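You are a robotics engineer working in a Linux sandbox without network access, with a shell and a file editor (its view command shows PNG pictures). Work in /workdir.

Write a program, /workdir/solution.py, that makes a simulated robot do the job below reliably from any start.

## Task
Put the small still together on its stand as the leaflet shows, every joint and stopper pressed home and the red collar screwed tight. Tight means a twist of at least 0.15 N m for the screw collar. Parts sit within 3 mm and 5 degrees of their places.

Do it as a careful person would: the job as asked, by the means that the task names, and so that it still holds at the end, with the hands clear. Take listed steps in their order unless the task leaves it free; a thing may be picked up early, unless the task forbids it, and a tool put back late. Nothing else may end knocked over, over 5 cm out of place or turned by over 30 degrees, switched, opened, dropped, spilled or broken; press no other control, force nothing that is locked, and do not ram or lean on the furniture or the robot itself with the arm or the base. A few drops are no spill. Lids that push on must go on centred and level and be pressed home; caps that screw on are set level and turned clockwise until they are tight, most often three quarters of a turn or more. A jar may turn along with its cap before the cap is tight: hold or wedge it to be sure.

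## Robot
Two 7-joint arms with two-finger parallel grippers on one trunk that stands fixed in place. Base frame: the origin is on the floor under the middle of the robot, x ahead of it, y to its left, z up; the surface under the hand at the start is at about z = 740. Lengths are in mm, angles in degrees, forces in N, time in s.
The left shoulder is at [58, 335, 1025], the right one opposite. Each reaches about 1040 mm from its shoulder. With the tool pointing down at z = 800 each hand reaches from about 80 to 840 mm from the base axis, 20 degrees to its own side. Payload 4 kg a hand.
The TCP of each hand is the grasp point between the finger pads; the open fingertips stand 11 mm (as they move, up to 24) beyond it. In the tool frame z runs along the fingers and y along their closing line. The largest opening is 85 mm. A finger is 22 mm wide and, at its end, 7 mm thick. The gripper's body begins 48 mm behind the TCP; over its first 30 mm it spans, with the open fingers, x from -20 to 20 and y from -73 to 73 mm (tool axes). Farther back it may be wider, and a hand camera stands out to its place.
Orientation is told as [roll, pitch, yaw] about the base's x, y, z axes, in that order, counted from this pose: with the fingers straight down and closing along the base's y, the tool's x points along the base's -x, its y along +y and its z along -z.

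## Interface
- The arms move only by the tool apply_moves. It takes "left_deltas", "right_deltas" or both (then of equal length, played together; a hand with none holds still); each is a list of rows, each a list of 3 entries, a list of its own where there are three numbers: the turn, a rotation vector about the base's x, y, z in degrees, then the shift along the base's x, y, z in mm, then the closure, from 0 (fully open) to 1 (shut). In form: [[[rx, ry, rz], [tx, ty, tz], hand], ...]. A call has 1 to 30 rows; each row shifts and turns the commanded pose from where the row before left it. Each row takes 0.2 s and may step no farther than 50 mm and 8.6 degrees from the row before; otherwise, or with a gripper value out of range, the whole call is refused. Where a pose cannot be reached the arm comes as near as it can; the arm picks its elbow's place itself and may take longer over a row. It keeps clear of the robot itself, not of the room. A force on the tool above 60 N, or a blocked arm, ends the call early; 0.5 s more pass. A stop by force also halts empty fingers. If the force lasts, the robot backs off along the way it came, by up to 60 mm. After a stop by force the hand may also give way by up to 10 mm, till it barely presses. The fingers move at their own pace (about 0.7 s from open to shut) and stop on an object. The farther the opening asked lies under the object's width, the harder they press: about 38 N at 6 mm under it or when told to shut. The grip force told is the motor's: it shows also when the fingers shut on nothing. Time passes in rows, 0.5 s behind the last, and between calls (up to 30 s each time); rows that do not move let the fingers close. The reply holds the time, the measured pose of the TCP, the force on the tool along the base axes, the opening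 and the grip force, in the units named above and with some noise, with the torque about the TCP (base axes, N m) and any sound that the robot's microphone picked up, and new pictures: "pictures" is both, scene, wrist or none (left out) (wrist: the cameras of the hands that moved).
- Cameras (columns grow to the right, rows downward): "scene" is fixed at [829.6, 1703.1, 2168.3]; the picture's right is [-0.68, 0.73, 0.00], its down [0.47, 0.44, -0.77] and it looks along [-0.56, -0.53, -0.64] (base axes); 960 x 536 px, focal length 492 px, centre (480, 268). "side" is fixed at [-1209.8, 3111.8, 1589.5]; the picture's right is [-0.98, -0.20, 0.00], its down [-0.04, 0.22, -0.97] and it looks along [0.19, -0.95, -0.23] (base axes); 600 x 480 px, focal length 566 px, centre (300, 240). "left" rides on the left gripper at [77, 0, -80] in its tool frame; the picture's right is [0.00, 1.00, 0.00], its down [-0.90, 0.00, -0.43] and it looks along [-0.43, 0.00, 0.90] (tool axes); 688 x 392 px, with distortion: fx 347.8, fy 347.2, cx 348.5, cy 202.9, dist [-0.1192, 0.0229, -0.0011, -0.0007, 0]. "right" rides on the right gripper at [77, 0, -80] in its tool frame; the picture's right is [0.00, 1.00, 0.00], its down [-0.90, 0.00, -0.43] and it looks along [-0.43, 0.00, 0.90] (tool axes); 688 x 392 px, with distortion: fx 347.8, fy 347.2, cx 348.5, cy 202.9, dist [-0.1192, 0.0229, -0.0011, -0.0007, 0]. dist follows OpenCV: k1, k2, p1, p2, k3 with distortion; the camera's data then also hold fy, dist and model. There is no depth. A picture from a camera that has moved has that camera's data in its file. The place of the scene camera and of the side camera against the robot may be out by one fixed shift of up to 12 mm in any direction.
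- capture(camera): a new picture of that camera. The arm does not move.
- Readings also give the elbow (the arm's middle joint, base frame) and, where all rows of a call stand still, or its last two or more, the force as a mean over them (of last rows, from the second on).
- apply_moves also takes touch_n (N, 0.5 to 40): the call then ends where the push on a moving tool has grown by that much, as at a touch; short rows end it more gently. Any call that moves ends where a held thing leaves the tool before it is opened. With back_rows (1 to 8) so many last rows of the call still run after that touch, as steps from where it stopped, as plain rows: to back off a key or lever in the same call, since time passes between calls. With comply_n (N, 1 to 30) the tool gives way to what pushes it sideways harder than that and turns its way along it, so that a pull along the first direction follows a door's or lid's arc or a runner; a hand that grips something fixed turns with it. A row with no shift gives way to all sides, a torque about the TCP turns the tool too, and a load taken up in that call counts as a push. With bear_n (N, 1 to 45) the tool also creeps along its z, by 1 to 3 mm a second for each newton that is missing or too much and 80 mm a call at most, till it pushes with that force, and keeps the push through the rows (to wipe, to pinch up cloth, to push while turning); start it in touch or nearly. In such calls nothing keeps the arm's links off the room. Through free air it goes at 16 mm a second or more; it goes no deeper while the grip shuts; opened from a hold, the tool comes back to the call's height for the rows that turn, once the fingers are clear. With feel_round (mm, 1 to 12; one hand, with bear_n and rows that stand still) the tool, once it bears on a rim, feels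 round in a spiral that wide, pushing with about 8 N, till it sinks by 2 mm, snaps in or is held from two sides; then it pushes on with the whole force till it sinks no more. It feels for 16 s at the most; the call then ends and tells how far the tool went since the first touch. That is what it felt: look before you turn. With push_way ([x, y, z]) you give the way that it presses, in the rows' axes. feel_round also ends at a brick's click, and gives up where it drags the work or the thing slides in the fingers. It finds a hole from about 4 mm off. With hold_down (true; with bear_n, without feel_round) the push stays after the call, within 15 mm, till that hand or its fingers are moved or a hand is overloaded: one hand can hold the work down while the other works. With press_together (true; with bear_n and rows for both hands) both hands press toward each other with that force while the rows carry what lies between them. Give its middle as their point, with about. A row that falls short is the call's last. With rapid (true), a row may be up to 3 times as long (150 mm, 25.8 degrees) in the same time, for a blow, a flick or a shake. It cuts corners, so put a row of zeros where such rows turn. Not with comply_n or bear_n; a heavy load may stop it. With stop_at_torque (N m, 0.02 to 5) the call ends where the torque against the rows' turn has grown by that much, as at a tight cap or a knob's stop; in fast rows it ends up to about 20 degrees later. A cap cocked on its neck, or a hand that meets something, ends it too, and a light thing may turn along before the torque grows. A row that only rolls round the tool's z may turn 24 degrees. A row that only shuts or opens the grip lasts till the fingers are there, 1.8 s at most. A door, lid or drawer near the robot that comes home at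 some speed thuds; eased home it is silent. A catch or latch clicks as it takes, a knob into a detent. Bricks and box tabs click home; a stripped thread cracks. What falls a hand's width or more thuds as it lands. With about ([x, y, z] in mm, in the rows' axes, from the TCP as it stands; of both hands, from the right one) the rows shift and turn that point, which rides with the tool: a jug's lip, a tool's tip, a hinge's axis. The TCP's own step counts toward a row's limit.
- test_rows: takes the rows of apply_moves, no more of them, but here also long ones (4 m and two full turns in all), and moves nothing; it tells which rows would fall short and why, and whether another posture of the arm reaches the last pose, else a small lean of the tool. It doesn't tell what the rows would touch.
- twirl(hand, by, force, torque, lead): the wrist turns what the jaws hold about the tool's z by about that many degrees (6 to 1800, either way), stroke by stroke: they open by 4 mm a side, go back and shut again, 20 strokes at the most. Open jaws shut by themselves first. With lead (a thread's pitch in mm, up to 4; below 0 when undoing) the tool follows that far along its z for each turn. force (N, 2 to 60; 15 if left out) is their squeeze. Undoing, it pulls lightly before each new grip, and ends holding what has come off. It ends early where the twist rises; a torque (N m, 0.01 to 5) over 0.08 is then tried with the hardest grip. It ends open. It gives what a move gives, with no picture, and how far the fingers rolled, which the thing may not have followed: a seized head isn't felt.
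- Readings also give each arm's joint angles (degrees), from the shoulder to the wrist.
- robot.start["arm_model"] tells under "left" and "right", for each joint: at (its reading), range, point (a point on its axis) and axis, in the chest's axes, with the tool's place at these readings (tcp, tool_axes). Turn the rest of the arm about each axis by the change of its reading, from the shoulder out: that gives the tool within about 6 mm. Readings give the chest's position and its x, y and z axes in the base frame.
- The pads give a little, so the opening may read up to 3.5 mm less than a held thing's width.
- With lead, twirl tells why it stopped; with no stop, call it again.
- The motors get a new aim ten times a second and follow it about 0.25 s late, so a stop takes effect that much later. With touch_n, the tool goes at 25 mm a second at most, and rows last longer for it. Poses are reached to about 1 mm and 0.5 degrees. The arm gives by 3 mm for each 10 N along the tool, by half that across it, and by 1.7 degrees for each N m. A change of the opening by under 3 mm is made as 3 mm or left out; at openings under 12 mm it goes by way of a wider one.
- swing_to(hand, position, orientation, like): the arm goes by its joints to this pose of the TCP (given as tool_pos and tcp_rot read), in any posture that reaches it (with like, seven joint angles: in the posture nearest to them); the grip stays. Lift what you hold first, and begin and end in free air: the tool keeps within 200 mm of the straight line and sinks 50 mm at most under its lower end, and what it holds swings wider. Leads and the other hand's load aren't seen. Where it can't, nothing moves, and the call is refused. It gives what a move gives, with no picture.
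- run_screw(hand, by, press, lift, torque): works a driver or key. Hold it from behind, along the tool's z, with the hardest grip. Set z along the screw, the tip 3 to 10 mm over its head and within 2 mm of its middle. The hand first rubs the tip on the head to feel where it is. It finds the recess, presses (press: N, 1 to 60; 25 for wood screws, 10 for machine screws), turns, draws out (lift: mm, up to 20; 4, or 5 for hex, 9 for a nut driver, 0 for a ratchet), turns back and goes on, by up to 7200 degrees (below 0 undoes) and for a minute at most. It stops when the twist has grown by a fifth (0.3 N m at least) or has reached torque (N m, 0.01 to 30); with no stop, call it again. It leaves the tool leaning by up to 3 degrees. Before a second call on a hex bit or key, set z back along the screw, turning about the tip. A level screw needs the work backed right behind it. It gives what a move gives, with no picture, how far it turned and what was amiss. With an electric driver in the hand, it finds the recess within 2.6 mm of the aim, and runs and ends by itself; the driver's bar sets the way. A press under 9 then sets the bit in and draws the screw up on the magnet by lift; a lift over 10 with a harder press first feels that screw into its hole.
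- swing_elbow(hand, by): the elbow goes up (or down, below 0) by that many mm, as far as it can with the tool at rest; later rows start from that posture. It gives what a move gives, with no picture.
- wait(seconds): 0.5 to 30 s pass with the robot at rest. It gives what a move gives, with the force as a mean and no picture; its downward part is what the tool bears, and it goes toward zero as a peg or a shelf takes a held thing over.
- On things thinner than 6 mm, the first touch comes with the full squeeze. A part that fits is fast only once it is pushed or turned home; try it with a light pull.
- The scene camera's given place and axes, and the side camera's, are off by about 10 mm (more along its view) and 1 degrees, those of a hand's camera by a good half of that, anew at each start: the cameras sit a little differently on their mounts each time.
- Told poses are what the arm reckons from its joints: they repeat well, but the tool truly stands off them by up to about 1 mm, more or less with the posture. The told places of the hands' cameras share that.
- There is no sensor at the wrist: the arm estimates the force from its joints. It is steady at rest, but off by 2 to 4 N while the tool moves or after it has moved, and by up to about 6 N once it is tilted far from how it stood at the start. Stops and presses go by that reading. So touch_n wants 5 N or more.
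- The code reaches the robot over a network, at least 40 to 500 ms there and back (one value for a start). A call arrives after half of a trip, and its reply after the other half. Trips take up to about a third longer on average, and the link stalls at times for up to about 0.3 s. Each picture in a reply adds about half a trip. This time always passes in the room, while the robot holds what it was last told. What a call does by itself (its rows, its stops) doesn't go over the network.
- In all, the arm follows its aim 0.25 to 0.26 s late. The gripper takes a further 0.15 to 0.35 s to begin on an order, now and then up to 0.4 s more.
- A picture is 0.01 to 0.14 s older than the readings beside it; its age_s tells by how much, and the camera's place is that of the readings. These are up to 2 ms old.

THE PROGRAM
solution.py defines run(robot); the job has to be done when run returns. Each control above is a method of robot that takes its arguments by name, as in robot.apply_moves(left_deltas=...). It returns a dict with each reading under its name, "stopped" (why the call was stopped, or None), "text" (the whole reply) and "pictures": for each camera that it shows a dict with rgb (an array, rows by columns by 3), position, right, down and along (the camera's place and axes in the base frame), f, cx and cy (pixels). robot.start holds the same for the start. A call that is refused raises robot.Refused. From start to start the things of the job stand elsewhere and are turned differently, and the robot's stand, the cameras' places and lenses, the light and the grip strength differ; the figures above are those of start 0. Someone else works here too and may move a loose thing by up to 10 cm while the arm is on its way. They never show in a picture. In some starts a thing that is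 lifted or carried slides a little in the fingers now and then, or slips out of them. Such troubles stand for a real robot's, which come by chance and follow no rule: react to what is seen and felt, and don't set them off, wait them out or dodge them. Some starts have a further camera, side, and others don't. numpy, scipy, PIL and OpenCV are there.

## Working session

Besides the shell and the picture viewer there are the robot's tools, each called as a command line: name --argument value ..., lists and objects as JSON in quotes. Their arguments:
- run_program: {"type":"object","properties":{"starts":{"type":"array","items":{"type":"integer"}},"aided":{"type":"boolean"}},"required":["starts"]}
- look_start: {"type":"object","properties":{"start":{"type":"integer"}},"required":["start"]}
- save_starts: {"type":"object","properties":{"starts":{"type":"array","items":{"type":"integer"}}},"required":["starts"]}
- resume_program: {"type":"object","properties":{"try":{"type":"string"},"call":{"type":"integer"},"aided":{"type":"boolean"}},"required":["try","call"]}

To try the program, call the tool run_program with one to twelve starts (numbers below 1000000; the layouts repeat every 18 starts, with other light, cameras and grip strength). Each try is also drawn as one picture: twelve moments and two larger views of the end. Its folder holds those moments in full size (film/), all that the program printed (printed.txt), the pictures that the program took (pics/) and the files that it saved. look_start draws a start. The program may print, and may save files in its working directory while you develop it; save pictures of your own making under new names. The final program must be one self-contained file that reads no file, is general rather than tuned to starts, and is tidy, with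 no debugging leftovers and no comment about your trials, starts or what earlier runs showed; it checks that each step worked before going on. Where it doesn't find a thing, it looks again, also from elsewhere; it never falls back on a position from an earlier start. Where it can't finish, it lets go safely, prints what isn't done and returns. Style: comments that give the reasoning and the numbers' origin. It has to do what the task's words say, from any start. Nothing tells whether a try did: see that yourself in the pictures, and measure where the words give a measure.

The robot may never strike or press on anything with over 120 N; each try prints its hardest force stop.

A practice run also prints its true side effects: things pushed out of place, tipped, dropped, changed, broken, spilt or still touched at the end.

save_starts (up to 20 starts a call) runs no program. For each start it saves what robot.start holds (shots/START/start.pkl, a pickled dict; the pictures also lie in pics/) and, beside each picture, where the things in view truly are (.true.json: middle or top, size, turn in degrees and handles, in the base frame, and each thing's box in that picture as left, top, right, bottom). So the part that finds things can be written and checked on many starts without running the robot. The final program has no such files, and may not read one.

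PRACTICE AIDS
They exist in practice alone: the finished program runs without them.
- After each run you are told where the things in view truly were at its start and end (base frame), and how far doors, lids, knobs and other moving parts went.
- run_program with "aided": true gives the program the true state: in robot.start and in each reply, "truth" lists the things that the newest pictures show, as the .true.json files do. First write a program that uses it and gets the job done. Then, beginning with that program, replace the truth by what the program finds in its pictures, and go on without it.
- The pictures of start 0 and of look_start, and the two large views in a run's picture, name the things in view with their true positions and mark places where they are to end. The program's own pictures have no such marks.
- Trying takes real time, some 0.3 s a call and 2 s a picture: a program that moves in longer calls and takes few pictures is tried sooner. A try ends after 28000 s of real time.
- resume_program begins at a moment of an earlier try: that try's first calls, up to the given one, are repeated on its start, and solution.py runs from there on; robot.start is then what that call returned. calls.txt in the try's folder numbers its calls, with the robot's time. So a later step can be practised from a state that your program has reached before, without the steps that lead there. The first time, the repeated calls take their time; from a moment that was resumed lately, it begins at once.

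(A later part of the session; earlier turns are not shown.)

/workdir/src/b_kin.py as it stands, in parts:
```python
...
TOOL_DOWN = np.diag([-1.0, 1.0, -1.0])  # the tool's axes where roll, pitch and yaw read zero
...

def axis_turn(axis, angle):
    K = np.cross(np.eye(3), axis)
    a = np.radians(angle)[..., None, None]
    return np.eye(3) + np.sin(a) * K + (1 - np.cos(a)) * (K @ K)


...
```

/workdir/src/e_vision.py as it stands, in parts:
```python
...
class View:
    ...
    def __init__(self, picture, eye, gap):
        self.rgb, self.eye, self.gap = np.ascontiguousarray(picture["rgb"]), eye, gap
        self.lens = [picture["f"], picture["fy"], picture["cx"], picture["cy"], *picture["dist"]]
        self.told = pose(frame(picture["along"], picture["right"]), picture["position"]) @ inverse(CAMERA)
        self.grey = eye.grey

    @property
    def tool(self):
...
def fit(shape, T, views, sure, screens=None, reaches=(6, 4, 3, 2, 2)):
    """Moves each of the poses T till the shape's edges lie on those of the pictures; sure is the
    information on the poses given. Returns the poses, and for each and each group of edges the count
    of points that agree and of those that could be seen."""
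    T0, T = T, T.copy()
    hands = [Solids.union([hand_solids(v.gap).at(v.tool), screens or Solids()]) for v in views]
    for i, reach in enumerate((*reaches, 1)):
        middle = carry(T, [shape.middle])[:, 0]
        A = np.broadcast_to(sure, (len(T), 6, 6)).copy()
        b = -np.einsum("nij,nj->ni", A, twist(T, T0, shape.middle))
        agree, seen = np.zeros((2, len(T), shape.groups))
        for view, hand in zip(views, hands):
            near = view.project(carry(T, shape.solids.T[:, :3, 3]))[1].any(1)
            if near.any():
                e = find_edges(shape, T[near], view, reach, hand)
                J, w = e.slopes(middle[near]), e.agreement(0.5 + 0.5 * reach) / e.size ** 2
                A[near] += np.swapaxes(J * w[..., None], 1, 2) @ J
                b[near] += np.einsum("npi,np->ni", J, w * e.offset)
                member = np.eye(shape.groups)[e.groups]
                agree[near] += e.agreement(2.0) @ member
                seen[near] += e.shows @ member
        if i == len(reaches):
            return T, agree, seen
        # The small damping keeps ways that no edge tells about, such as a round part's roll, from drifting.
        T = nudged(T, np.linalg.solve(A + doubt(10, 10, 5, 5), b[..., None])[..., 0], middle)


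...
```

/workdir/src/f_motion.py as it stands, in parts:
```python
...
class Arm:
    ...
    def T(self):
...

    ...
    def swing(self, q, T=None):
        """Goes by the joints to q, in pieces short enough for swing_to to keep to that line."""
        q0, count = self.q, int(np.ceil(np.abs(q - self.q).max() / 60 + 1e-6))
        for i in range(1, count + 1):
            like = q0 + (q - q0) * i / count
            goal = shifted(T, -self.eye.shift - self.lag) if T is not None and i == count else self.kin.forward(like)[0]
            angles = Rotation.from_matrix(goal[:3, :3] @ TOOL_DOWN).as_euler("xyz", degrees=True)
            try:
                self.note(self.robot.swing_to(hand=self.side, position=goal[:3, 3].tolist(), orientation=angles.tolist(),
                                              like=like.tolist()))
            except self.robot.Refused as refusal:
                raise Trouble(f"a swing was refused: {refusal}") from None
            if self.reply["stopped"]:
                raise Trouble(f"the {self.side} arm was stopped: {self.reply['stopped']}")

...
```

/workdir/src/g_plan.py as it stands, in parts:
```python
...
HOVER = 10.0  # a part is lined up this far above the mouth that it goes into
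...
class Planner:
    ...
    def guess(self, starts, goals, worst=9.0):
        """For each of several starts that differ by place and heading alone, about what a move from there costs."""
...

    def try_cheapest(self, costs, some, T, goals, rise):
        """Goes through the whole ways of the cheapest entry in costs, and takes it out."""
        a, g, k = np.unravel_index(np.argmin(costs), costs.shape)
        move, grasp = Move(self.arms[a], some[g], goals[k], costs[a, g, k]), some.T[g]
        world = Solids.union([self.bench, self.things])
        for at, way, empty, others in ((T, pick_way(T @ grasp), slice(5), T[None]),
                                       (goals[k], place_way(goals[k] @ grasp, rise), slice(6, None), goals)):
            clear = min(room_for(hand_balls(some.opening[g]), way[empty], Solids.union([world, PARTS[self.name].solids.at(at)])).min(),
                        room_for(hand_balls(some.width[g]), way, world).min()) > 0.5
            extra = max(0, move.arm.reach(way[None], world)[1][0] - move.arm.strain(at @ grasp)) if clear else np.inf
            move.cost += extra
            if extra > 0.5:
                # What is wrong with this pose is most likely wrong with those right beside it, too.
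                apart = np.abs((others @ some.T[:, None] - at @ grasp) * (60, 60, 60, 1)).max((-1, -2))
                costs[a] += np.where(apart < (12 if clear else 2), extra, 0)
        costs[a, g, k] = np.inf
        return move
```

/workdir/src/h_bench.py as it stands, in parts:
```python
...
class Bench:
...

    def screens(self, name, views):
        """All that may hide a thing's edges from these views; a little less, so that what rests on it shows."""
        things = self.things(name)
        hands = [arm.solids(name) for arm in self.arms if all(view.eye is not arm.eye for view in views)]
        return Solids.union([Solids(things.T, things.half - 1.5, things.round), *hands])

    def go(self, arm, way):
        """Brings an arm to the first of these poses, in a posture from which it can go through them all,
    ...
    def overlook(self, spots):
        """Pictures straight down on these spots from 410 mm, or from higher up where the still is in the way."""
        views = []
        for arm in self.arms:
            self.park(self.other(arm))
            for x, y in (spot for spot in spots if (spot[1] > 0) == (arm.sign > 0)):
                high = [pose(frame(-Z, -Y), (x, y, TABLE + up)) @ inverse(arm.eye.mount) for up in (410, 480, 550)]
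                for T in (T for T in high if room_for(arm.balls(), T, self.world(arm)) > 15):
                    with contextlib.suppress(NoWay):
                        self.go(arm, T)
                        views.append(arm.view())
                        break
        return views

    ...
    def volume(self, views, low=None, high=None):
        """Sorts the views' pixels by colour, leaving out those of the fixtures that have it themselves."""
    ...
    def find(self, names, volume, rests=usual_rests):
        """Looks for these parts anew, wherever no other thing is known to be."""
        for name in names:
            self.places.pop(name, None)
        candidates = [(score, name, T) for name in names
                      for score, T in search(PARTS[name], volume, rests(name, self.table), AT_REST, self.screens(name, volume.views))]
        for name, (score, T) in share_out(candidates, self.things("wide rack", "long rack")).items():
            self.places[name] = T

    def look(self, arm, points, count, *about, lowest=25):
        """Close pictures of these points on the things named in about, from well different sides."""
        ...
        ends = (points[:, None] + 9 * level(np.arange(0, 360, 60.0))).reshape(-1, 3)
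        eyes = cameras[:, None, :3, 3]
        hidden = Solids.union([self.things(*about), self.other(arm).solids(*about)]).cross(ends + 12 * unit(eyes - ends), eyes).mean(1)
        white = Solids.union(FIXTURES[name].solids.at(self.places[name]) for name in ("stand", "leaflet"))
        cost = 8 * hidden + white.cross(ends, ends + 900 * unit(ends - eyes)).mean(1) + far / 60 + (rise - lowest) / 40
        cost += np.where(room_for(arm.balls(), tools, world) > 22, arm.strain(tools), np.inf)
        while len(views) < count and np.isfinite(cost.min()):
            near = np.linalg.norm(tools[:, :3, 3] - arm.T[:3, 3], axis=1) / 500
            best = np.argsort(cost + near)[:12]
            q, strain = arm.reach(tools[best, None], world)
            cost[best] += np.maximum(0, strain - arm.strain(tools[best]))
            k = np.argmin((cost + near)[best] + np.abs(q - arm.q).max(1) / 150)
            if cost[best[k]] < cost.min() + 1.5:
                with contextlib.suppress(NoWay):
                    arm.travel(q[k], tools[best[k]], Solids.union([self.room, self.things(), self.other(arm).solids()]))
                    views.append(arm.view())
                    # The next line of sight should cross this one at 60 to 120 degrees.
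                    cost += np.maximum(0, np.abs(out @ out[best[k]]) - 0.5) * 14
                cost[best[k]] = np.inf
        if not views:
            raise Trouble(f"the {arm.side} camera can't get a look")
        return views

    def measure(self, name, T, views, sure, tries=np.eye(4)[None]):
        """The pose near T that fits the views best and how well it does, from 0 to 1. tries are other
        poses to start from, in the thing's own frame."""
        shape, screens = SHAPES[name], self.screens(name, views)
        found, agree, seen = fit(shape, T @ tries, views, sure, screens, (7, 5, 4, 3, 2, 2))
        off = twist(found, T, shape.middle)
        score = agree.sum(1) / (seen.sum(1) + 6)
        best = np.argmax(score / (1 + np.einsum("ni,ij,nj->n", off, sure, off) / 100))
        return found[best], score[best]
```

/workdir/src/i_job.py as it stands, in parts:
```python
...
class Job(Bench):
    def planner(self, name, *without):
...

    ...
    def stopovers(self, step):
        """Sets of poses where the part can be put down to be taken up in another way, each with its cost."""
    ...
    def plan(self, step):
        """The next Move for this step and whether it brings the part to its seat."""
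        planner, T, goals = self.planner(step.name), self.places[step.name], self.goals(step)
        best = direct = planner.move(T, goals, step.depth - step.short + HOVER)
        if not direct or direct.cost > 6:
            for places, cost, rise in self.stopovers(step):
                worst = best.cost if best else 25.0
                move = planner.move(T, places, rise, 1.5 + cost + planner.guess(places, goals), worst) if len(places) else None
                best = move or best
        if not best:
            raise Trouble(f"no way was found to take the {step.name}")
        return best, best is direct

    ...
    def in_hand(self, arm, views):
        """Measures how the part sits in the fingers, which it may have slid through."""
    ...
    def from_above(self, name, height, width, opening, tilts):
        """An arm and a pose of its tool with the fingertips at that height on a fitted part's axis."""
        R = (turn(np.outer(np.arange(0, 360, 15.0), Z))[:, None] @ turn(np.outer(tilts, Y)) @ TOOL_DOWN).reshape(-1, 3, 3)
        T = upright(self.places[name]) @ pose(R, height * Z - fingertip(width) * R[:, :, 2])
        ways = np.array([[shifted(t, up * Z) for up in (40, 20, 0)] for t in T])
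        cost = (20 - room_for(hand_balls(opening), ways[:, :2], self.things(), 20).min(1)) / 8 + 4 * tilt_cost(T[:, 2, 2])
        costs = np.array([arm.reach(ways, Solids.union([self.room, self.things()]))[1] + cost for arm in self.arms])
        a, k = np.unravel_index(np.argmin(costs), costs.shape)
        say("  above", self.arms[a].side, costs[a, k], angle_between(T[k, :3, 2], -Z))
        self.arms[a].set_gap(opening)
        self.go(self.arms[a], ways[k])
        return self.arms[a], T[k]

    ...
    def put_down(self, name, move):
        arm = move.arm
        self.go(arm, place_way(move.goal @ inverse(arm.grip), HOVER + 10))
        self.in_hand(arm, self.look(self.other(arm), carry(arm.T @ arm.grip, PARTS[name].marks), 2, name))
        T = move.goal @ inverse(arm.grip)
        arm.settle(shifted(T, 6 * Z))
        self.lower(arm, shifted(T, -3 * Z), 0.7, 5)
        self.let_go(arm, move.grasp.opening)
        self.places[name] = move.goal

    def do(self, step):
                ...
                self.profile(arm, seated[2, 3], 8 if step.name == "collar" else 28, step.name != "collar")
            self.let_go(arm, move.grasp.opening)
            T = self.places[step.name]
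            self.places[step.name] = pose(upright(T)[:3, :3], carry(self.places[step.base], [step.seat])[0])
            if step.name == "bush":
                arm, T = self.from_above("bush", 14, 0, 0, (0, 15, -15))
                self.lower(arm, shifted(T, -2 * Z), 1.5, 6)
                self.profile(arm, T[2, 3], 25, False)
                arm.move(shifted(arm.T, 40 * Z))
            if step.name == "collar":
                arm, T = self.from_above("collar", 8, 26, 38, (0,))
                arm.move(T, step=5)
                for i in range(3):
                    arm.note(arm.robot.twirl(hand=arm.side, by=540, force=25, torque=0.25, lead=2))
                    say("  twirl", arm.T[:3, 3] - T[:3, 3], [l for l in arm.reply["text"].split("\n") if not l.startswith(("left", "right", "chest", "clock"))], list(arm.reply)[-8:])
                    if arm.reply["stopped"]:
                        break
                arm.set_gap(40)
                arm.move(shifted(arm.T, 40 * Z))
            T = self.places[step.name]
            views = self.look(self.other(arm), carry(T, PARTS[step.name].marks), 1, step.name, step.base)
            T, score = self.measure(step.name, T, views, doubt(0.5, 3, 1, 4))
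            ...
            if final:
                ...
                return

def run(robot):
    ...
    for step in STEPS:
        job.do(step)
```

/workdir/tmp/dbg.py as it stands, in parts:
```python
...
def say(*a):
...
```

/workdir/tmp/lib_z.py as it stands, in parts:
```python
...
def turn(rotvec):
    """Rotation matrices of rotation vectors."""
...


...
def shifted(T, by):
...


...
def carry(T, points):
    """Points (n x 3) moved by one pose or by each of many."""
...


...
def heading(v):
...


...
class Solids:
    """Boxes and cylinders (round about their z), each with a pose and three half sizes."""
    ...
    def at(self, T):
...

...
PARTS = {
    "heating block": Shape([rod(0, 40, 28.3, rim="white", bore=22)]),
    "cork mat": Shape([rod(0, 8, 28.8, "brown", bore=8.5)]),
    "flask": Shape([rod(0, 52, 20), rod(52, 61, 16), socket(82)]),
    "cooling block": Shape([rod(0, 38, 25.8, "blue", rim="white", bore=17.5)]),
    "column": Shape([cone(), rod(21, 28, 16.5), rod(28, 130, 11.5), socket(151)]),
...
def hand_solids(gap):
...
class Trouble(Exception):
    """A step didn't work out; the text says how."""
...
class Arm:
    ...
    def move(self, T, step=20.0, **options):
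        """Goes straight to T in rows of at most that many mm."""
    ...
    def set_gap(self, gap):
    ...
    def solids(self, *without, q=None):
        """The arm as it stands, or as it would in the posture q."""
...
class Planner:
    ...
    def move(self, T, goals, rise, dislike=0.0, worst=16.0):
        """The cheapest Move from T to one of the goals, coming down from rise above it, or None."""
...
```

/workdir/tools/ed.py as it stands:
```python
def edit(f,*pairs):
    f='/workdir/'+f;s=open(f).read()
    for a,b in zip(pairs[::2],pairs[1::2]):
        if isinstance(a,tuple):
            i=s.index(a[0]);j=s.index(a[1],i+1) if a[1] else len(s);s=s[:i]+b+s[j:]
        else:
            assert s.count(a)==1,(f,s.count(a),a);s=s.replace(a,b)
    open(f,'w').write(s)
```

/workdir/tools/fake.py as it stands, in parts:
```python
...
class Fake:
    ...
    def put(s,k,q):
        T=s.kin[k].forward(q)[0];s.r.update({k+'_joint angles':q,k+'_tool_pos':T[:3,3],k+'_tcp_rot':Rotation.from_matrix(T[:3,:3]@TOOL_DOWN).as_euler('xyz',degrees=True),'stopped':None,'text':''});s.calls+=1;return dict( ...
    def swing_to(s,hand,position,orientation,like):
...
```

View /workdir/tmp/m.png

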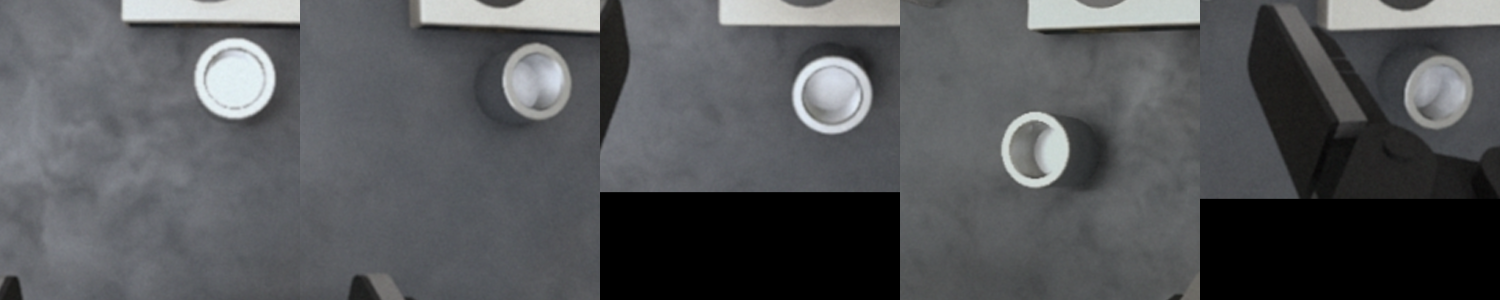

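```bash
cd /workdir; PYTHONPATH=tools python - <<'E'
from ed import edit
edit('src/e_vision.py','''        self.grey = eye.grey

''','''        self.grey, self.other_arm = eye.grey, Solids()

''','''hand_solids(v.gap).at(v.tool), screens or Solids()])''','''hand_solids(v.gap).at(v.tool), v.other_arm, screens or Solids()])''')
edit('src/h_bench.py',('    def screens(','    def go('),'''    def screens(self, name):
        """The things that may hide this one's edges; a little smaller, so that what rests on them shows."""
        things = self.things(name)
        return Solids(things.T, things.half - 1.5, things.round)

    def view(self, arm):
        view, other = arm.view(), self.other(arm)
        view.other_arm = other.solids(other.holds)
        return view

''','self.screens(name, volume.views)','self.screens(name)','self.screens(name, views)','self.screens(name)',
'''                        views.append(arm.view())
                        break''','''                        views.append(self.view(arm))
                        break''','''                    views.append(arm.view())
                    # The next''','''                    views.append(self.view(arm))
                    # The next''',
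'''            best = np.argsort(cost + near)[:12]
''','''            best = np.argsort(cost + near)[:min(12, np.isfinite(cost).sum())]
''','''        if not views:
            raise Trouble(f"the {arm.side} camera can't get a look")
''','')
edit('src/i_job.py','''            views.append(arm.view())''','''            views.append(self.view(arm))''',
'''self.in_hand(arm, self.look(self.other(arm), carry(arm.T @ arm.grip, PARTS[name].marks), 2, name))''','''self.in_hand(arm, [self.view(arm), *self.look(self.other(arm), carry(arm.T @ arm.grip, PARTS[name].marks), 1, name)])''',
'for up in (40, 20, 0)]','for up in (22, 12, 0)]','''                arm.set_gap(40)
                arm.move(shifted(arm.T, 40 * Z))''','''                arm.set_gap(40)
                arm.move(shifted(arm.T, 22 * Z))''','''                arm.move(shifted(arm.T, 40 * Z))''','''                arm.move(shifted(arm.T, 20 * Z))''',
'''        job.do(step)
''','''        try:
            job.do(step)
        except Trouble as trouble:
            say("!!", trouble)
            if any(arm.holds for arm in job.arms):
                raise
''')
E
timeout 300 python tools/fake.py 13 | tail -12 & timeout 300 python tools/fake.py 8 > tmp/o.txt; wait; cat tmp/o.txt;  python tools/mk.py i tmp/dbg.py
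```

```text
adaptor right True 4.5 [ 543.2 -147.   832. ] tilts 75.0 15.0
sleeve left True 1.1 [543.5 -27.  866. ] tilts 0.0 0.0
condenser right True 0.3 [ 543.2 -147.   872.5] tilts 0.0 0.0
drying tube right True 2.8 [ 543.2 -192.   872. ] tilts 30.0 60.0
bridge left True 5.6 [ 543.2 -147.   961. ] tilts 60.0 80.2
plug right True 6.3 [ 543.2 -192.   931. ] tilts 0.0 90.0
bush right True 4.2 [ 543.2  -27.  1035. ] tilts 15.0 15.0
stopper left False 14.4 [445.4 380.  746.1] tilts 61.6 61.9
stopper left True 4.1 [ 543.2 -147.  1004. ] tilts 27.0 45.0
collar right True 2.6 [ 543.2  -27.  1031. ] tilts 15.0 15.0
thermometer right True 0.7 [ 543.2  -27.  1006. ] tilts 15.0 15.0
robot 1235 s, 544 calls, 93 pics, cpu 98
== layout 8
heating block right True 0.4 [543.9  71.7 762.4] tilts 0.0 0.0
cork mat right True 5.4 [543.9 -48.3 762.4] tilts 0.0 0.0
flask left True 0.7 [543.9  71.7 776.4] tilts 0.0 0.0
cooling block right True 0.3 [543.9 -48.3 770.4] tilts 15.0 15.0
column left True 2.5 [543.9  71.7 837.9] tilts 35.1 60.0
receiver right True 0.3 [543.9 -48.3 784.4] tilts 0.0 0.0
gauze left True 3.6 [543.9  71.7 912.4] tilts 0.0 0.0
adaptor right False 4.6 [ 397.1 -156.7  752.6] tilts 15.0 15.0
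adaptor right False 4.7 [ 397.1 -156.7  752.6] tilts 15.0 15.0
adaptor right False 4.7 [ 397.1 -156.7  752.6] tilts 15.0 15.0
sleeve left True 0.7 [543.9  71.7 865.9] tilts 0.0 0.0
condenser right True 1.1 [ 362.1 -136.4  752.6] tilts 0.0 0.0
condenser left True 1.4 [ 362.1 -136.4  752.6] tilts 0.0 0.0
condenser left True 1.4 [ 362.1 -136.4  752.6] tilts 0.0 0.0
drying tube right True 4.2 [ 340.  -175.6  752.6] tilts 15.0 75.0
drying tube right True 1.6 [ 340.  -175.6  752.6] tilts 15.0 15.0
drying tube right True 1.6 [ 340.  -175.6  752.6] tilts 15.0 15.0
bridge left False 5.0 [511.8 404.7 752.6] tilts 15.0 15.0
bridge right True 3.8 [ 362.1 -136.4  841.1] tilts 60.0 30.0
plug right True 4.1 [ 340.  -175.6  811.6] tilts 30.5 60.0
bush right True 3.6 [362.1 -16.4 915.1] tilts 0.0 0.0
stopper right True 3.7 [ 362.1 -136.4  884.1] tilts 42.0 30.0
collar right True 2.1 [362.1 -16.4 911.1] tilts 0.0 0.0
thermometer right True 0.5 [362.1 -16.4 886.1] tilts 0.0 0.0
robot 1361 s, 615 calls, 110 pics, cpu 130
/workdir/tmp/lib_x.py:1309: UserWarning: Gimbal lock detected. Setting third angle to zero since it is not possible to uniquely determine all angles.
  arm.travel(q[0], way[0], self.world(arm))
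/workdir/tmp/lib_x.py:962: UserWarning: Gimbal lock detected. Setting third angle to zero since it is not possible to uniquely determine all angles.
  self.note(self.robot.swing_to(hand=self.side, position=goal[:3, 3].tolist(), orientation=angles.tolist(),
/workdir/tmp/lib_x.py:926: UserWarning: Gimbal lock detected. Setting third angle to zero since it is not possible to uniquely determine all angles.
  return self.note(self.robot.apply_moves(**{self.side + "_deltas": rows}, **options))
```

```bash
cd /workdir; PYTHONPATH=tools python - <<'E'
from ed import edit
edit('src/b_kin.py','''def axis_turn(''','''def told_angles(T):
    """Roll, pitch and yaw of a tool pose, in a way that also holds at a pitch of 90 degrees."""
    R = T[:3, :3] @ TOOL_DOWN
    yaw = heading(R[:, 0])
    R = turn(-yaw * Z) @ R
    return [float(angle) for angle in (*np.degrees(np.arctan2([-R[1, 2], -R[2, 0]], [R[1, 1], R[0, 0]])), yaw)]


def axis_turn(''')
edit('src/f_motion.py','''            angles = Rotation.from_matrix(goal[:3, :3] @ TOOL_DOWN).as_euler("xyz", degrees=True)
''','','orientation=angles.tolist()','orientation=told_angles(goal)')
edit('tools/fake.py',"Rotation.from_matrix(T[:3,:3]@TOOL_DOWN).as_euler('xyz',degrees=True)","told_angles(T)")
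edit('src/g_plan.py','''    def try_cheapest(''','''    def by_way_of(self, T, places, rise, dislike, goals, last_rise, worst):
        """The cheapest Move to one of these places from which another leads on to the goals, or None.
        Its cost is that of both."""
        onward, sure = self.guess(places, goals), np.zeros(len(places), bool)
        for _ in range(8):
            move = self.move(T, places, rise, dislike + onward, worst)
            if not move:
                return None
            k = np.argmin(np.abs(places - move.goal).sum((1, 2)))
            if sure[k]:
                return move
            then = self.move(move.goal, goals, last_rise)
            sure[k], extra = True, then.cost - onward[k] if then else np.inf
            if extra < 1:
                return move
            # Places with the same heading are most likely as much worse than they seemed.
            alike = np.abs(places - move.goal)[:, :3, :3].max((1, 2)) < 0.01
            onward += np.where(alike & ~sure, min(extra, 6), 0)
            onward[k] += extra
        return None

    def try_cheapest(''')
edit('src/i_job.py',('        best = direct = planner','        if not best:'),'''        last_rise = step.depth - step.short + HOVER
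        best = direct = planner.move(T, goals, last_rise)
        if not direct or direct.cost > 6:
            for places, cost, rise in self.stopovers(step):
                if len(places):
                    best = planner.by_way_of(T, places, rise, 1.5 + cost, goals, last_rise, best.cost - 1 if best else 25.0) or best
''')
E
timeout 500 python tools/fake.py 8 | tail -n +8 & timeout 500 python tools/fake.py 12 | tail -n +8 > tmp/o.txt; wait; cat tmp/o.txt;  python tools/mk.py i tmp/dbg.py
```

```text
gauze left True 3.6 [543.9  71.7 912.4] tilts 0.0 0.0
adaptor right False 6.3 [543.9 -48.3 831.9] tilts 0.0 90.0
adaptor right True 0.4 [543.9 -48.3 831.9] tilts 0.0 0.0
sleeve left True 0.7 [543.9  71.7 865.9] tilts 0.0 0.0
condenser right True 0.3 [543.9 -48.3 872.4] tilts 0.0 0.0
drying tube right True 3.4 [543.9 -93.3 871.9] tilts 15.0 75.0
bridge right False 5.5 [306.4 -70.9 741.1] tilts 15.0 75.0
bridge left True 0.3 [543.9 -48.3 960.9] tilts 6.7 3.7
plug right True 4.1 [543.9 -93.3 930.9] tilts 30.5 60.0
bush right True 4.4 [ 543.9   71.7 1034.9] tilts 15.0 15.0
stopper right True 3.8 [ 543.9  -48.3 1003.9] tilts 12.0 60.0
collar right True 2.8 [ 543.9   71.7 1030.9] tilts 15.0 15.0
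thermometer right True 1.2 [ 543.9   71.7 1005.9] tilts 15.0 15.0
robot 1323 s, 573 calls, 94 pics, cpu 141
gauze left True 3.6 [594.9  22.1 912.3] tilts 15.0 15.0
adaptor right False 7.5 [ 453.8 -295.7  752.5] tilts 30.0 30.0
adaptor right True 4.7 [594.8 -97.9 831.8] tilts 75.0 15.0
sleeve left True 1.0 [594.9  22.1 865.8] tilts 15.0 15.0
condenser right True 2.9 [594.8 -97.9 872.3] tilts 15.0 75.0
drying tube right True 1.8 [ 594.8 -142.9  871.8] tilts 30.0 60.0
bridge left False 5.2 [398.1 380.  741. ] tilts 30.0 60.0
bridge left True 0.4 [594.8 -97.9 960.8] tilts 21.7 18.7
plug right True 4.1 [ 594.8 -142.9  930.8] tilts 30.0 60.0
bush right True 4.2 [ 594.8   22.1 1034.8] tilts 15.0 15.0
stopper right True 3.1 [ 594.8  -97.9 1003.8] tilts 42.0 30.0
collar right True 2.6 [ 594.8   22.1 1030.8] tilts 15.0 15.0
thermometer right True 1.2 [ 594.8   22.1 1005.8] tilts 15.0 15.0
robot 1194 s, 533 calls, 93 pics, cpu 116
```

run_program --starts '[8,12,13]' --aided true

```text
start 8: the program ran to its end; ended at 634 s after 315 calls; force stops 0; side effects: none; picture: runs/009_start8/film.png
truly, at the start (base frame, mm): heating block middle [460.0, -107.0, 760.0], turned -153.0 degrees; boiling flask middle [732.0, 297.0, 781.0], turned -15.0 degrees; copper gauze roll middle [630.0, 375.0, 788.0], turned -89.0 degrees; lagging sleeve middle [499.0, 426.0, 772.0], turned -96.0 degrees; cork mat middle [405.0, -276.0, 744.0], turned -23.0 degrees; cooling block middle [823.0, -440.0, 759.0], turned -80.0 degrees; graduated receiver middle [672.0, -451.0, 774.0], turned -113.0 degrees; sealing bush middle [602.0, -277.0, 773.0], turned -90.0 degrees; stem thermometer middle [602.0, -377.0, 796.0], turned -90.0 degrees; fractionating column middle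 [803.0, 355.0, 755.0], turned -92.0 degrees; vent adaptor middle [510.0, -448.0, 751.0], turned -107.0 degrees; coil condenser middle [555.0, -197.0, 794.0], turned 80.0 degrees; drying tube middle [625.0, -91.0, 751.0], turned -115.0 degrees; vent plug middle [402.0, -297.0, 757.0], turned 79.0 degrees; still bridge middle [455.0, 137.0, 752.0], turned -120.0 degrees; screw collar middle [602.0, -327.0, 777.0], turned -90.0 degrees
truly, at the end (base frame, mm): heating block middle [545.0, 72.0, 782.0], turned 87.0 degrees; boiling flask middle [544.0, 72.0, 817.0], turned -76.0 degrees; copper gauze roll middle [630.0, 375.0, 788.0], turned -89.0 degrees; lagging sleeve middle [499.0, 426.0, 772.0], turned -96.0 degrees; cooling block middle [545.0, -48.0, 789.0], turned -107.0 degrees; graduated receiver middle [672.0, -451.0, 774.0], turned -113.0 degrees; fractionating column middle [782.0, 335.0, 755.0], turned -2.0 degrees; vent adaptor middle [510.0, -448.0, 751.0], turned -107.0 degrees; coil condenser middle [555.0, -197.0, 794.0], turned 80.0 degrees; vent plug middle [450.0, -276.0, 749.0], turned 142.0 degrees; still bridge middle [455.0, 137.0, 752.0], turned -120.0 degrees; long glassware rack middle [630.0, 320.0, 753.0], turned -89.0 degrees; leaflet middle [860.0, 27.0, 873.0], turned -90.0 degrees
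_way(goal @ inverse(arm.grip), rise - step.short))
    ~~~~~~~^^^^^^^^^^^^^^^^^^^^^^^^^^^^^^^^^^^^^^^^^^^^^^^^^^^^^^^^^^^^^
  File "solution.py", line 1337, in go
    arm.travel(q[0], way[0], self.world(arm))
    ~~~~~~~~~~^^^^^^^^^^^^^^^^^^^^^^^^^^^^^^^
  File "solution.py", line 1077, in travel
    self.swing(step)
    ~~~~~~~~~~^^^^^^
  File "solution.py", line 974, in swing
    raise Trouble(f"the {self.side} arm was stopped: {self.reply['stopped']}")
<run_path>.Trouble: the left arm was stopped: stopped (left hand): the held thing left the tool; the commanded pose is now the measured one

cpu 43 calls 315

start 12: the program ran to its end; ended at 1071 s after 528 calls; force stops 0; side effects: st sleeve is still touched; st condenser is still touched; picture: runs/009_start12/film.png
truly, at the start (base frame, mm): heating block middle [736.0, 47.0, 760.0], turned -170.0 degrees; boiling flask middle [626.0, 184.0, 781.0], turned 4.0 degrees; copper gauze roll middle [718.0, 314.0, 788.0], turned -82.0 degrees; lagging sleeve middle [371.0, 109.0, 772.0], turned -156.0 degrees; cork mat middle [674.0, -79.0, 744.0], turned 75.0 degrees; cooling block middle [431.0, -238.0, 759.0], turned -56.0 degrees; graduated receiver middle [890.0, -291.0, 774.0], turned -44.0 degrees; sealing bush middle [681.0, -340.0, 773.0], turned -91.0 degrees; stem thermometer middle [679.0, -440.0, 796.0], turned -91.0 degrees; fractionating column middle [390.0, 297.0, 755.0], turned -81.0 degrees; vent adaptor middle [368.0, -396.0, 751.0], turned -118.0 degrees; coil condenser middle [563.0, -488.0, 753.0], turned -85.0 degrees; drying tube middle [571.0, -222.0, 751.0], turned 106.0 degrees; vent plug middle [560.0, -347.0, 749.0], turned -63.0 degrees; still bridge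 middle [514.0, 426.0, 752.0], turned 68.0 degrees; screw collar middle [680.0, -390.0, 777.0], turned -91.0 degrees
truly, at the end (base frame, mm): heating block middle [595.0, 22.0, 782.0], turned -148.0 degrees; boiling flask middle [594.0, 23.0, 817.0], turned 19.0 degrees; lagging sleeve middle [345.0, 371.0, 1065.0], turned -135.0 degrees; cooling block middle [595.0, -98.0, 789.0], turned -148.0 degrees; stem thermometer middle [679.0, -440.0, 796.0], turned -91.0 degrees; fractionating column middle [594.0, 23.0, 913.0], turned 100.0 degrees; vent adaptor middle [420.0, -280.0, 751.0], turned -150.0 degrees; coil condenser middle [776.0, -98.0, 1043.0], turned -134.0 degrees; drying tube middle [571.0, -222.0, 751.0], turned 106.0 degrees; still bridge middle [514.0, 426.0, 752.0], turned 68.0 degrees; screw collar middle [680.0, -390.0, 777.0], turned -91.0 degrees; leaflet middle [896.0, -30.0, 873.0], turned -90.0 degrees; wide glassware rack middle [716.0, -341.0, 753.0], turned -91.0 degrees
^^^^^^^^^^^^^^
  File "solution.py", line 1642, in put_down
    self.go(arm, place_way(move.goal @ inverse(arm.grip), HOVER + 10))
    ~~~~~~~^^^^^^^^^^^^^^^^^^^^^^^^^^^^^^^^^^^^^^^^^^^^^^^^^^^^^^^^^^^
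  File "solution.py", line 1337, in go
    arm.travel(q[0], way[0], self.world(arm))
    ~~~~~~~~~~^^^^^^^^^^^^^^^^^^^^^^^^^^^^^^^
  File "solution.py", line 1077, in travel
    self.swing(step)
    ~~~~~~~~~~^^^^^^
  File "solution.py", line 972, in swing
    raise Trouble(f"a swing was refused: {refusal}") from None
<run_path>.Trouble: a swing was refused: it found no way there; nothing moved

cpu 258 calls 527

start 13: the program ran to its end; ended at 1193 s after 606 calls; force stops 0; side effects: st bush is still touched; st stopper is still touched; picture: runs/009_start13/film.png
truly, at the start (base frame, mm): heating block middle [746.0, 248.0, 760.0], turned -111.0 degrees; boiling flask middle [419.0, 6.0, 781.0], turned 52.0 degrees; copper gauze roll middle [655.0, 257.0, 788.0], turned -90.0 degrees; lagging sleeve middle [602.0, 408.0, 772.0], turned 143.0 degrees; cork mat middle [524.0, -432.0, 744.0], turned 90.0 degrees; cooling block middle [499.0, -549.0, 759.0], turned -51.0 degrees; graduated receiver middle [440.0, -288.0, 774.0], turned 107.0 degrees; sealing bush middle [625.0, -383.0, 773.0], turned -90.0 degrees; stem thermometer middle [625.0, -483.0, 796.0], turned -90.0 degrees; fractionating column middle [699.0, 14.0, 755.0], turned -136.0 degrees; vent adaptor middle [611.0, -573.0, 751.0], turned 6.0 degrees; coil condenser middle [609.0, -202.0, 794.0], turned -24.0 degrees; drying tube middle [756.0, -331.0, 751.0], turned 80.0 degrees; vent plug middle [642.0, -85.0, 749.0], turned 36.0 degrees; still bridge middle [483.0, 361.0, 752.0], turned 73.0 degrees; screw collar middle [625.0, -433.0, 777.0], turned -90.0 degrees
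truly, at the end (base frame, mm): heating block middle [545.0, -28.0, 782.0], turned -79.0 degrees; boiling flask middle [545.0, -27.0, 817.0], turned -142.0 degrees; copper gauze roll middle [545.0, -27.0, 910.0], turned -136.0 degrees; lagging sleeve middle [363.0, 129.0, 761.0], turned 71.0 degrees; cooling block middle [519.0, -452.0, 759.0], turned -48.0 degrees; graduated receiver middle [495.0, -548.0, 774.0], turned 134.0 degrees; sealing bush middle [625.0, -382.0, 773.0], turned -88.0 degrees; stem thermometer middle [625.0, -483.0, 796.0], turned -90.0 degrees; fractionating column middle [545.0, -27.0, 913.0], turned 90.0 degrees; vent adaptor middle [359.0, 39.0, 751.0], turned 31.0 degrees; coil condenser middle [621.0, -113.0, 757.0], turned -176.0 degrees; still bridge middle [584.0, -137.0, 775.0], turned -38.0 degrees; screw collar middle [625.0, -433.0, 777.0], turned -90.0 degrees; joint stopper middle [709.0, -236.0, 800.0], turned 13.0 degrees; wide glassware rack middle [660.0, -383.0, 753.0], turned -90.0 degrees; leaflet middle [864.0, -88.0, 873.0], turned -90.0 degrees
n.py", line 1742, in run
    try: _run(Spy(robot))
         ~~~~^^^^^^^^^^^^
  File "solution.py", line 1699, in run
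    job.do(step)
    ~~~~~~^^^^^^
  File "solution.py", line 1657, in do
    self.put_down(step.name, move)
    ~~~~~~~~~~~~~^^^^^^^^^^^^^^^^^
  File "solution.py", line 1642, in put_down
    self.go(arm, place_way(move.goal @ inverse(arm.grip), HOVER + 10))
    ~~~~~~~^^^^^^^^^^^^^^^^^^^^^^^^^^^^^^^^^^^^^^^^^^^^^^^^^^^^^^^^^^^
  File "solution.py", line 1332, in go
    raise NoWay(f"the {arm.side} arm can't reach its place")
<run_path>.NoWay: the left arm can't reach its place

cpu 151 calls 606
```

```bash
cd /workdir; grep -v "  seen" runs/009_start12/say.txt | cut -c1-190 | sed 's/stopped//; s/(left hand)//; s/(right hand)//; s/the force on the tool changed by.*/TOUCH/' | head -90
```

```text
54 heating block left True 0.28 [594.6 22.4 761.8] tilts 15.00 15.00
63  grip 56.90 56.60 32.70 [-1. -0.3 1. ]
74  held 0.57 [-1.5 -0.7 -0. 0.1 0.9 -1.2] err[0.3 1. -0.5] t0
74  base 0.59 [0. 0. 0.2 0.7 0. 0.2]
79  low 2.59 [-0.5 0.9 1.1] eft hand): TOUCH
101  press -0.4:1 -0.5:3 -0.9:4 -1.0:6 -1.0:8 -1.1:9 -1.1:11 -1.2:12 -1.2:12 -1.2:14 -1.2:16 -1.2:17 -1.3:19 -1.3:20 -2.0:21 -4.2:18 -4.2:19 -4.3:20 -4.3:22 -5.1:23 -6.2:24 -6.2:25 [-8.4 5.5
111  pull -6.2:19 -6.2:13 -6.2:10 -6.2:9 -6.2:6 -6.2:4 -5.9:3 -5.9:0 -5.8:-1 -5.9:5 [1.3 -0.6 4.6]
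118  after 0.56 [0.1 59.9 22.4] 0.07 -0.01 err[-0.3 0.3 0.3] t0
118 cork mat right True 3.00 [594.4 -97.6 761.8] tilts 0.00 0.00
129  grip 56.90 57.60 32.90 [-1.2 0.9 1.1]
144  held 0.37 [1.4 1.2 0. -0.6 0.7 1.5] err[-0.6 1. 0.7] t0
144  base 0.59 [0. -0. -0. 0.4 0.4 -0.2]
149  low 5.27 [-2.5 -0.7 3. ] ight hand): TOUCH
166  press 2.2:5 2.2:7 2.1:8 2.1:10 2.0:11 1.9:12 1.1:13 1.0:14 0.9:16 0.8:18 0.8:20 0.8:21 0.8:22 0.7:24 0.7:26 0.7:27 0.6:29 [-9.7 -4.7 28.8]
176  pull 0.6:21 0.6:14 0.6:11 0.7:8 0.7:7 0.9:6 1.5:2 3.2:2 4.4:1 0.9:3 [-1. -1.8 3.3]
185  after 0.15 [1. -60.2 21.9] 0.05 0.23 err[0.4 0.2 -0.2] t0
185 flask left True 0.67 [594.6 22.4 775.8] tilts 0.00 0.00
195  grip 40.00 40.00 32.60 [1.1 0.5 -1.6]
207  held 0.72 [0.1 -1.2 -0. 1.9 1. 0.1] err[0.5 -0.1 -0.3] t0
207  base 0.61 [0. -0.4 -0. 0.5 0.1 -0.6] err[0. 0.5 -0.7] t0
213  low 3.42 [1.3 0. 5.3] 
230  press 0.3:7 0.3:8 0.3:8 0.2:10 0.4:11 0.4:12 0.4:14 0.4:15 0.4:17 0.4:18 0.3:19 0.3:21 0.4:22 0.4:24 0.4:25 0.4:27 0.3:28 [-5. 4. 28.1]
240  pull 0.4:22 0.4:17 0.5:12 0.5:9 0.5:8 0.5:7 0.3:4 0.4:2 0.4:-0 0.3:5 [1.8 0.4 5. ]
244  after 0.50 [-0.2 -0.1 13.8] 0.18 -0.00 err[0.3 0.2 -0.4] t0
244 cooling block right True 0.74 [594.4 -97.6 769.8] tilts 0.00 0.00
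256  grip 52.00 51.60 32.80 [-0.1 0. 3.3]
271  held 0.71 [0.3 -0. 0. 0.5 0.4 -0. ] err[0.5 -0.2 -0.5] t0
271  base 0.59 [0. -0. -0.1 0.6 0.3 -0.2]
276  low 3.74 [-2.1 -2.6 5. ] 
295  press 0.7:6 0.6:8 0.6:10 0.6:11 0.5:13 0.5:15 0.5:16 0.5:18 0.5:19 0.4:21 0.1:22 -0.1:24 -0.7:25 -1.1:24 -1.4:25 -1.9:26 -2.1:28 -2.4:28 -2.8:29 [-9.6 -6.5 29.2]
305  pull -2.8:22 -2.8:17 -2.7:12 -2.7:9 -2.6:6 -2.6:5 -2.6:3 -2.4:-1 -1.2:-1 -2.5:4 [-2. -1.9 3.5]
311  after 0.80 [0.7 -60.5 29.7] 0.10 -0.10 err[0.2 -0.2 -0.5] t0
311 column left True 1.53 [594.6 22.4 837.3] tilts 47.00 45.00
320  grip 24.50 23.00 33.10 [-0.1 -2.2 -1.4]
334  held 0.61 [-0.1 0.2 0. -1.1 -0.2 -0.8] err[0.7 0.3 -0.1] t0
334  base 0.63 [0.4 -0.1 -0. -0.6 0. -0.3] err[0. 0.5 -0.4] t0
339  low 4.39 [0.3 0.5 0.5] eft hand): TOUCH
361  press 1.4:2 1.3:3 1.3:5 1.2:6 1.1:8 1.1:9 1.0:11 1.0:12 0.9:13 0.8:15 0.8:15 -0.3:16 -0.3:18 -0.3:20 -0.3:19 -0.4:22 -0.4:24 -0.4:24 -0.4:25 -0.4:28 -0.4:27 -0.5:29 [-2.3 2.8 28.8]
371  pull -0.4:23 -0.4:17 -0.3:12 -0.3:9 -0.4:8 -0.3:5 -0.3:4 -0.4:1 -0.3:-0 -0.5:6 [1.8 0.3 5.8]
375  after 0.70 [-0.1 -0.8 60.9] 0.28 -74.99 err[0.6 -1.1 -0.7] t0
375 receiver right True 1.15 [594.4 -97.6 783.8] tilts 30.00 30.00
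383  grip 23.90 24.60 32.70 [0.1 -2.6 2.2]
394  held 0.67 [-1.5 0.6 0. -0.2 -1.9 -0.1] err[0.1 -1.2 -0.1] t0
394  base 0.69 [-0. -0.1 -0. 0.4 -0.5 -0. ] err[-0.2 -0.1 -0.2] t0
399  low 3.58 [-1.8 -0.8 4.5] ight hand): TOUCH
415  press 0.5:6 0.5:8 0.5:10 0.4:11 0.4:13 0.3:14 0.3:16 0.2:17 -0.2:18 -0.2:18 -0.2:20 -0.3:22 -0.3:23 -0.4:25 -0.4:26 -0.4:28 [-6.3 -2.7 28.3]
425  pull -0.4:22 -0.4:15 -0.3:12 -0.3:8 -0.2:7 -0.1:5 0.9:1 2.0:2 4.5:2 0.3:3 [-1.1 -2.3 3.1]
430  after 0.57 [0.3 -0.5 13.8] 0.27 60.10 err[0.6 -0.1 -0.4] t0
430 gauze left True 3.61 [594.6 22.4 911.8] tilts 15.00 15.00
441  grip 14.00 13.60 33.00 [0.2 0.4 -0.4]
452  held 0.79 [-0.1 0.6 0. -1.2 1.2 1. ] err[-0.2 -0.5 1.2] t0
452  base 0.63 [0.2 0.1 0. -0.5 0.6 -0.3] err[0.2 -0.2 -0.4] t0
458  low -0.48 [0.7 -0.2 -0.3] 
462  after 0.00 [0. 0. 28.5] 0.00 45.06 err[0.6 -0.6 -0.2] t0
462 adaptor right False 7.48 [453.8 -295.7 752. ] tilts 30.00 30.00
471  grip 24.50 24.60 32.80 [-3.1 0.2 0.9]
479  held 0.50 [1.7 -2.7 0. 0.7 -0.6 0.3] err[-0.1 0.2 0.4] t90
483  low 3.17 [-0.3 -2.2 1.3] ight hand): TOUCH
485 adaptor right True 4.71 [594.4 -97.6 831.3] tilts 75.00 15.00
498 !! the hand met something on its way to the adaptor
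498 sleeve left True 0.96 [594.6 22.4 865.3] tilts 15.00 15.00
511  grip 36.40 43.80 25.00 [2.4 0.6 0.6]
511 !! the fingers didn't get hold of the sleeve
511 condenser right False 4.68 [432.6 -259.4 753.4] tilts 15.00 75.00
520  grip 23.90 24.60 32.60 [-2.7 0.4 1. ]
527 !! a swing was refused: it found no way there; nothing moved
527 Traceback (most recent call last): File "solution.py", line 1742, in run try: _run(Spy(robot)) ~~~~^^^^^^^^^^^^ File "solution.py", line 1699, in run job.do(step) ~~~~~~^^^^^^ File "solu
```

```bash
cd /workdir; ls; ls runs 2>/dev/null | tail -20; wc -l src/* tools/* tmp/dbg.py
```

```text
pics
runs
shots
solution.py
src
start0
tmp
tools
004_start0
005_start0
005_start5
006_start1
006_start10
006_start11
006_start12
006_start13
006_start2
006_start3
006_start4
006_start6
006_start7
006_start8
006_start9
007_start0
008_start12
009_start12
009_start13
009_start8
    85 src/a_head.py
    91 src/b_kin.py
   181 src/c_shapes.py
   154 src/d_things.py
   343 src/e_vision.py
   224 src/f_motion.py
   195 src/g_plan.py
   183 src/h_bench.py
   247 src/i_job.py
    61 tools/ba.py
    31 tools/base.py
     7 tools/build.py
    10 tools/calls.py
    14 tools/cam.py
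    46 tools/common.py
    30 tools/dims.py
     8 tools/ed.py
    52 tools/fake.py
    82 tools/fitfix.py
    27 tools/kin0.py
     4 tools/mk.py
    12 tools/montage.py
    21 tools/rect.py
     8 tools/show.py
    18 tools/top.py
    41 tmp/dbg.py
  2175 total
```

```bash
cd /workdir; find . -name say.txt | head; 
```

```text
./runs/009_start13/say.txt
./runs/009_start8/say.txt
./runs/008_start12/say.txt
./runs/009_start12/say.txt
```

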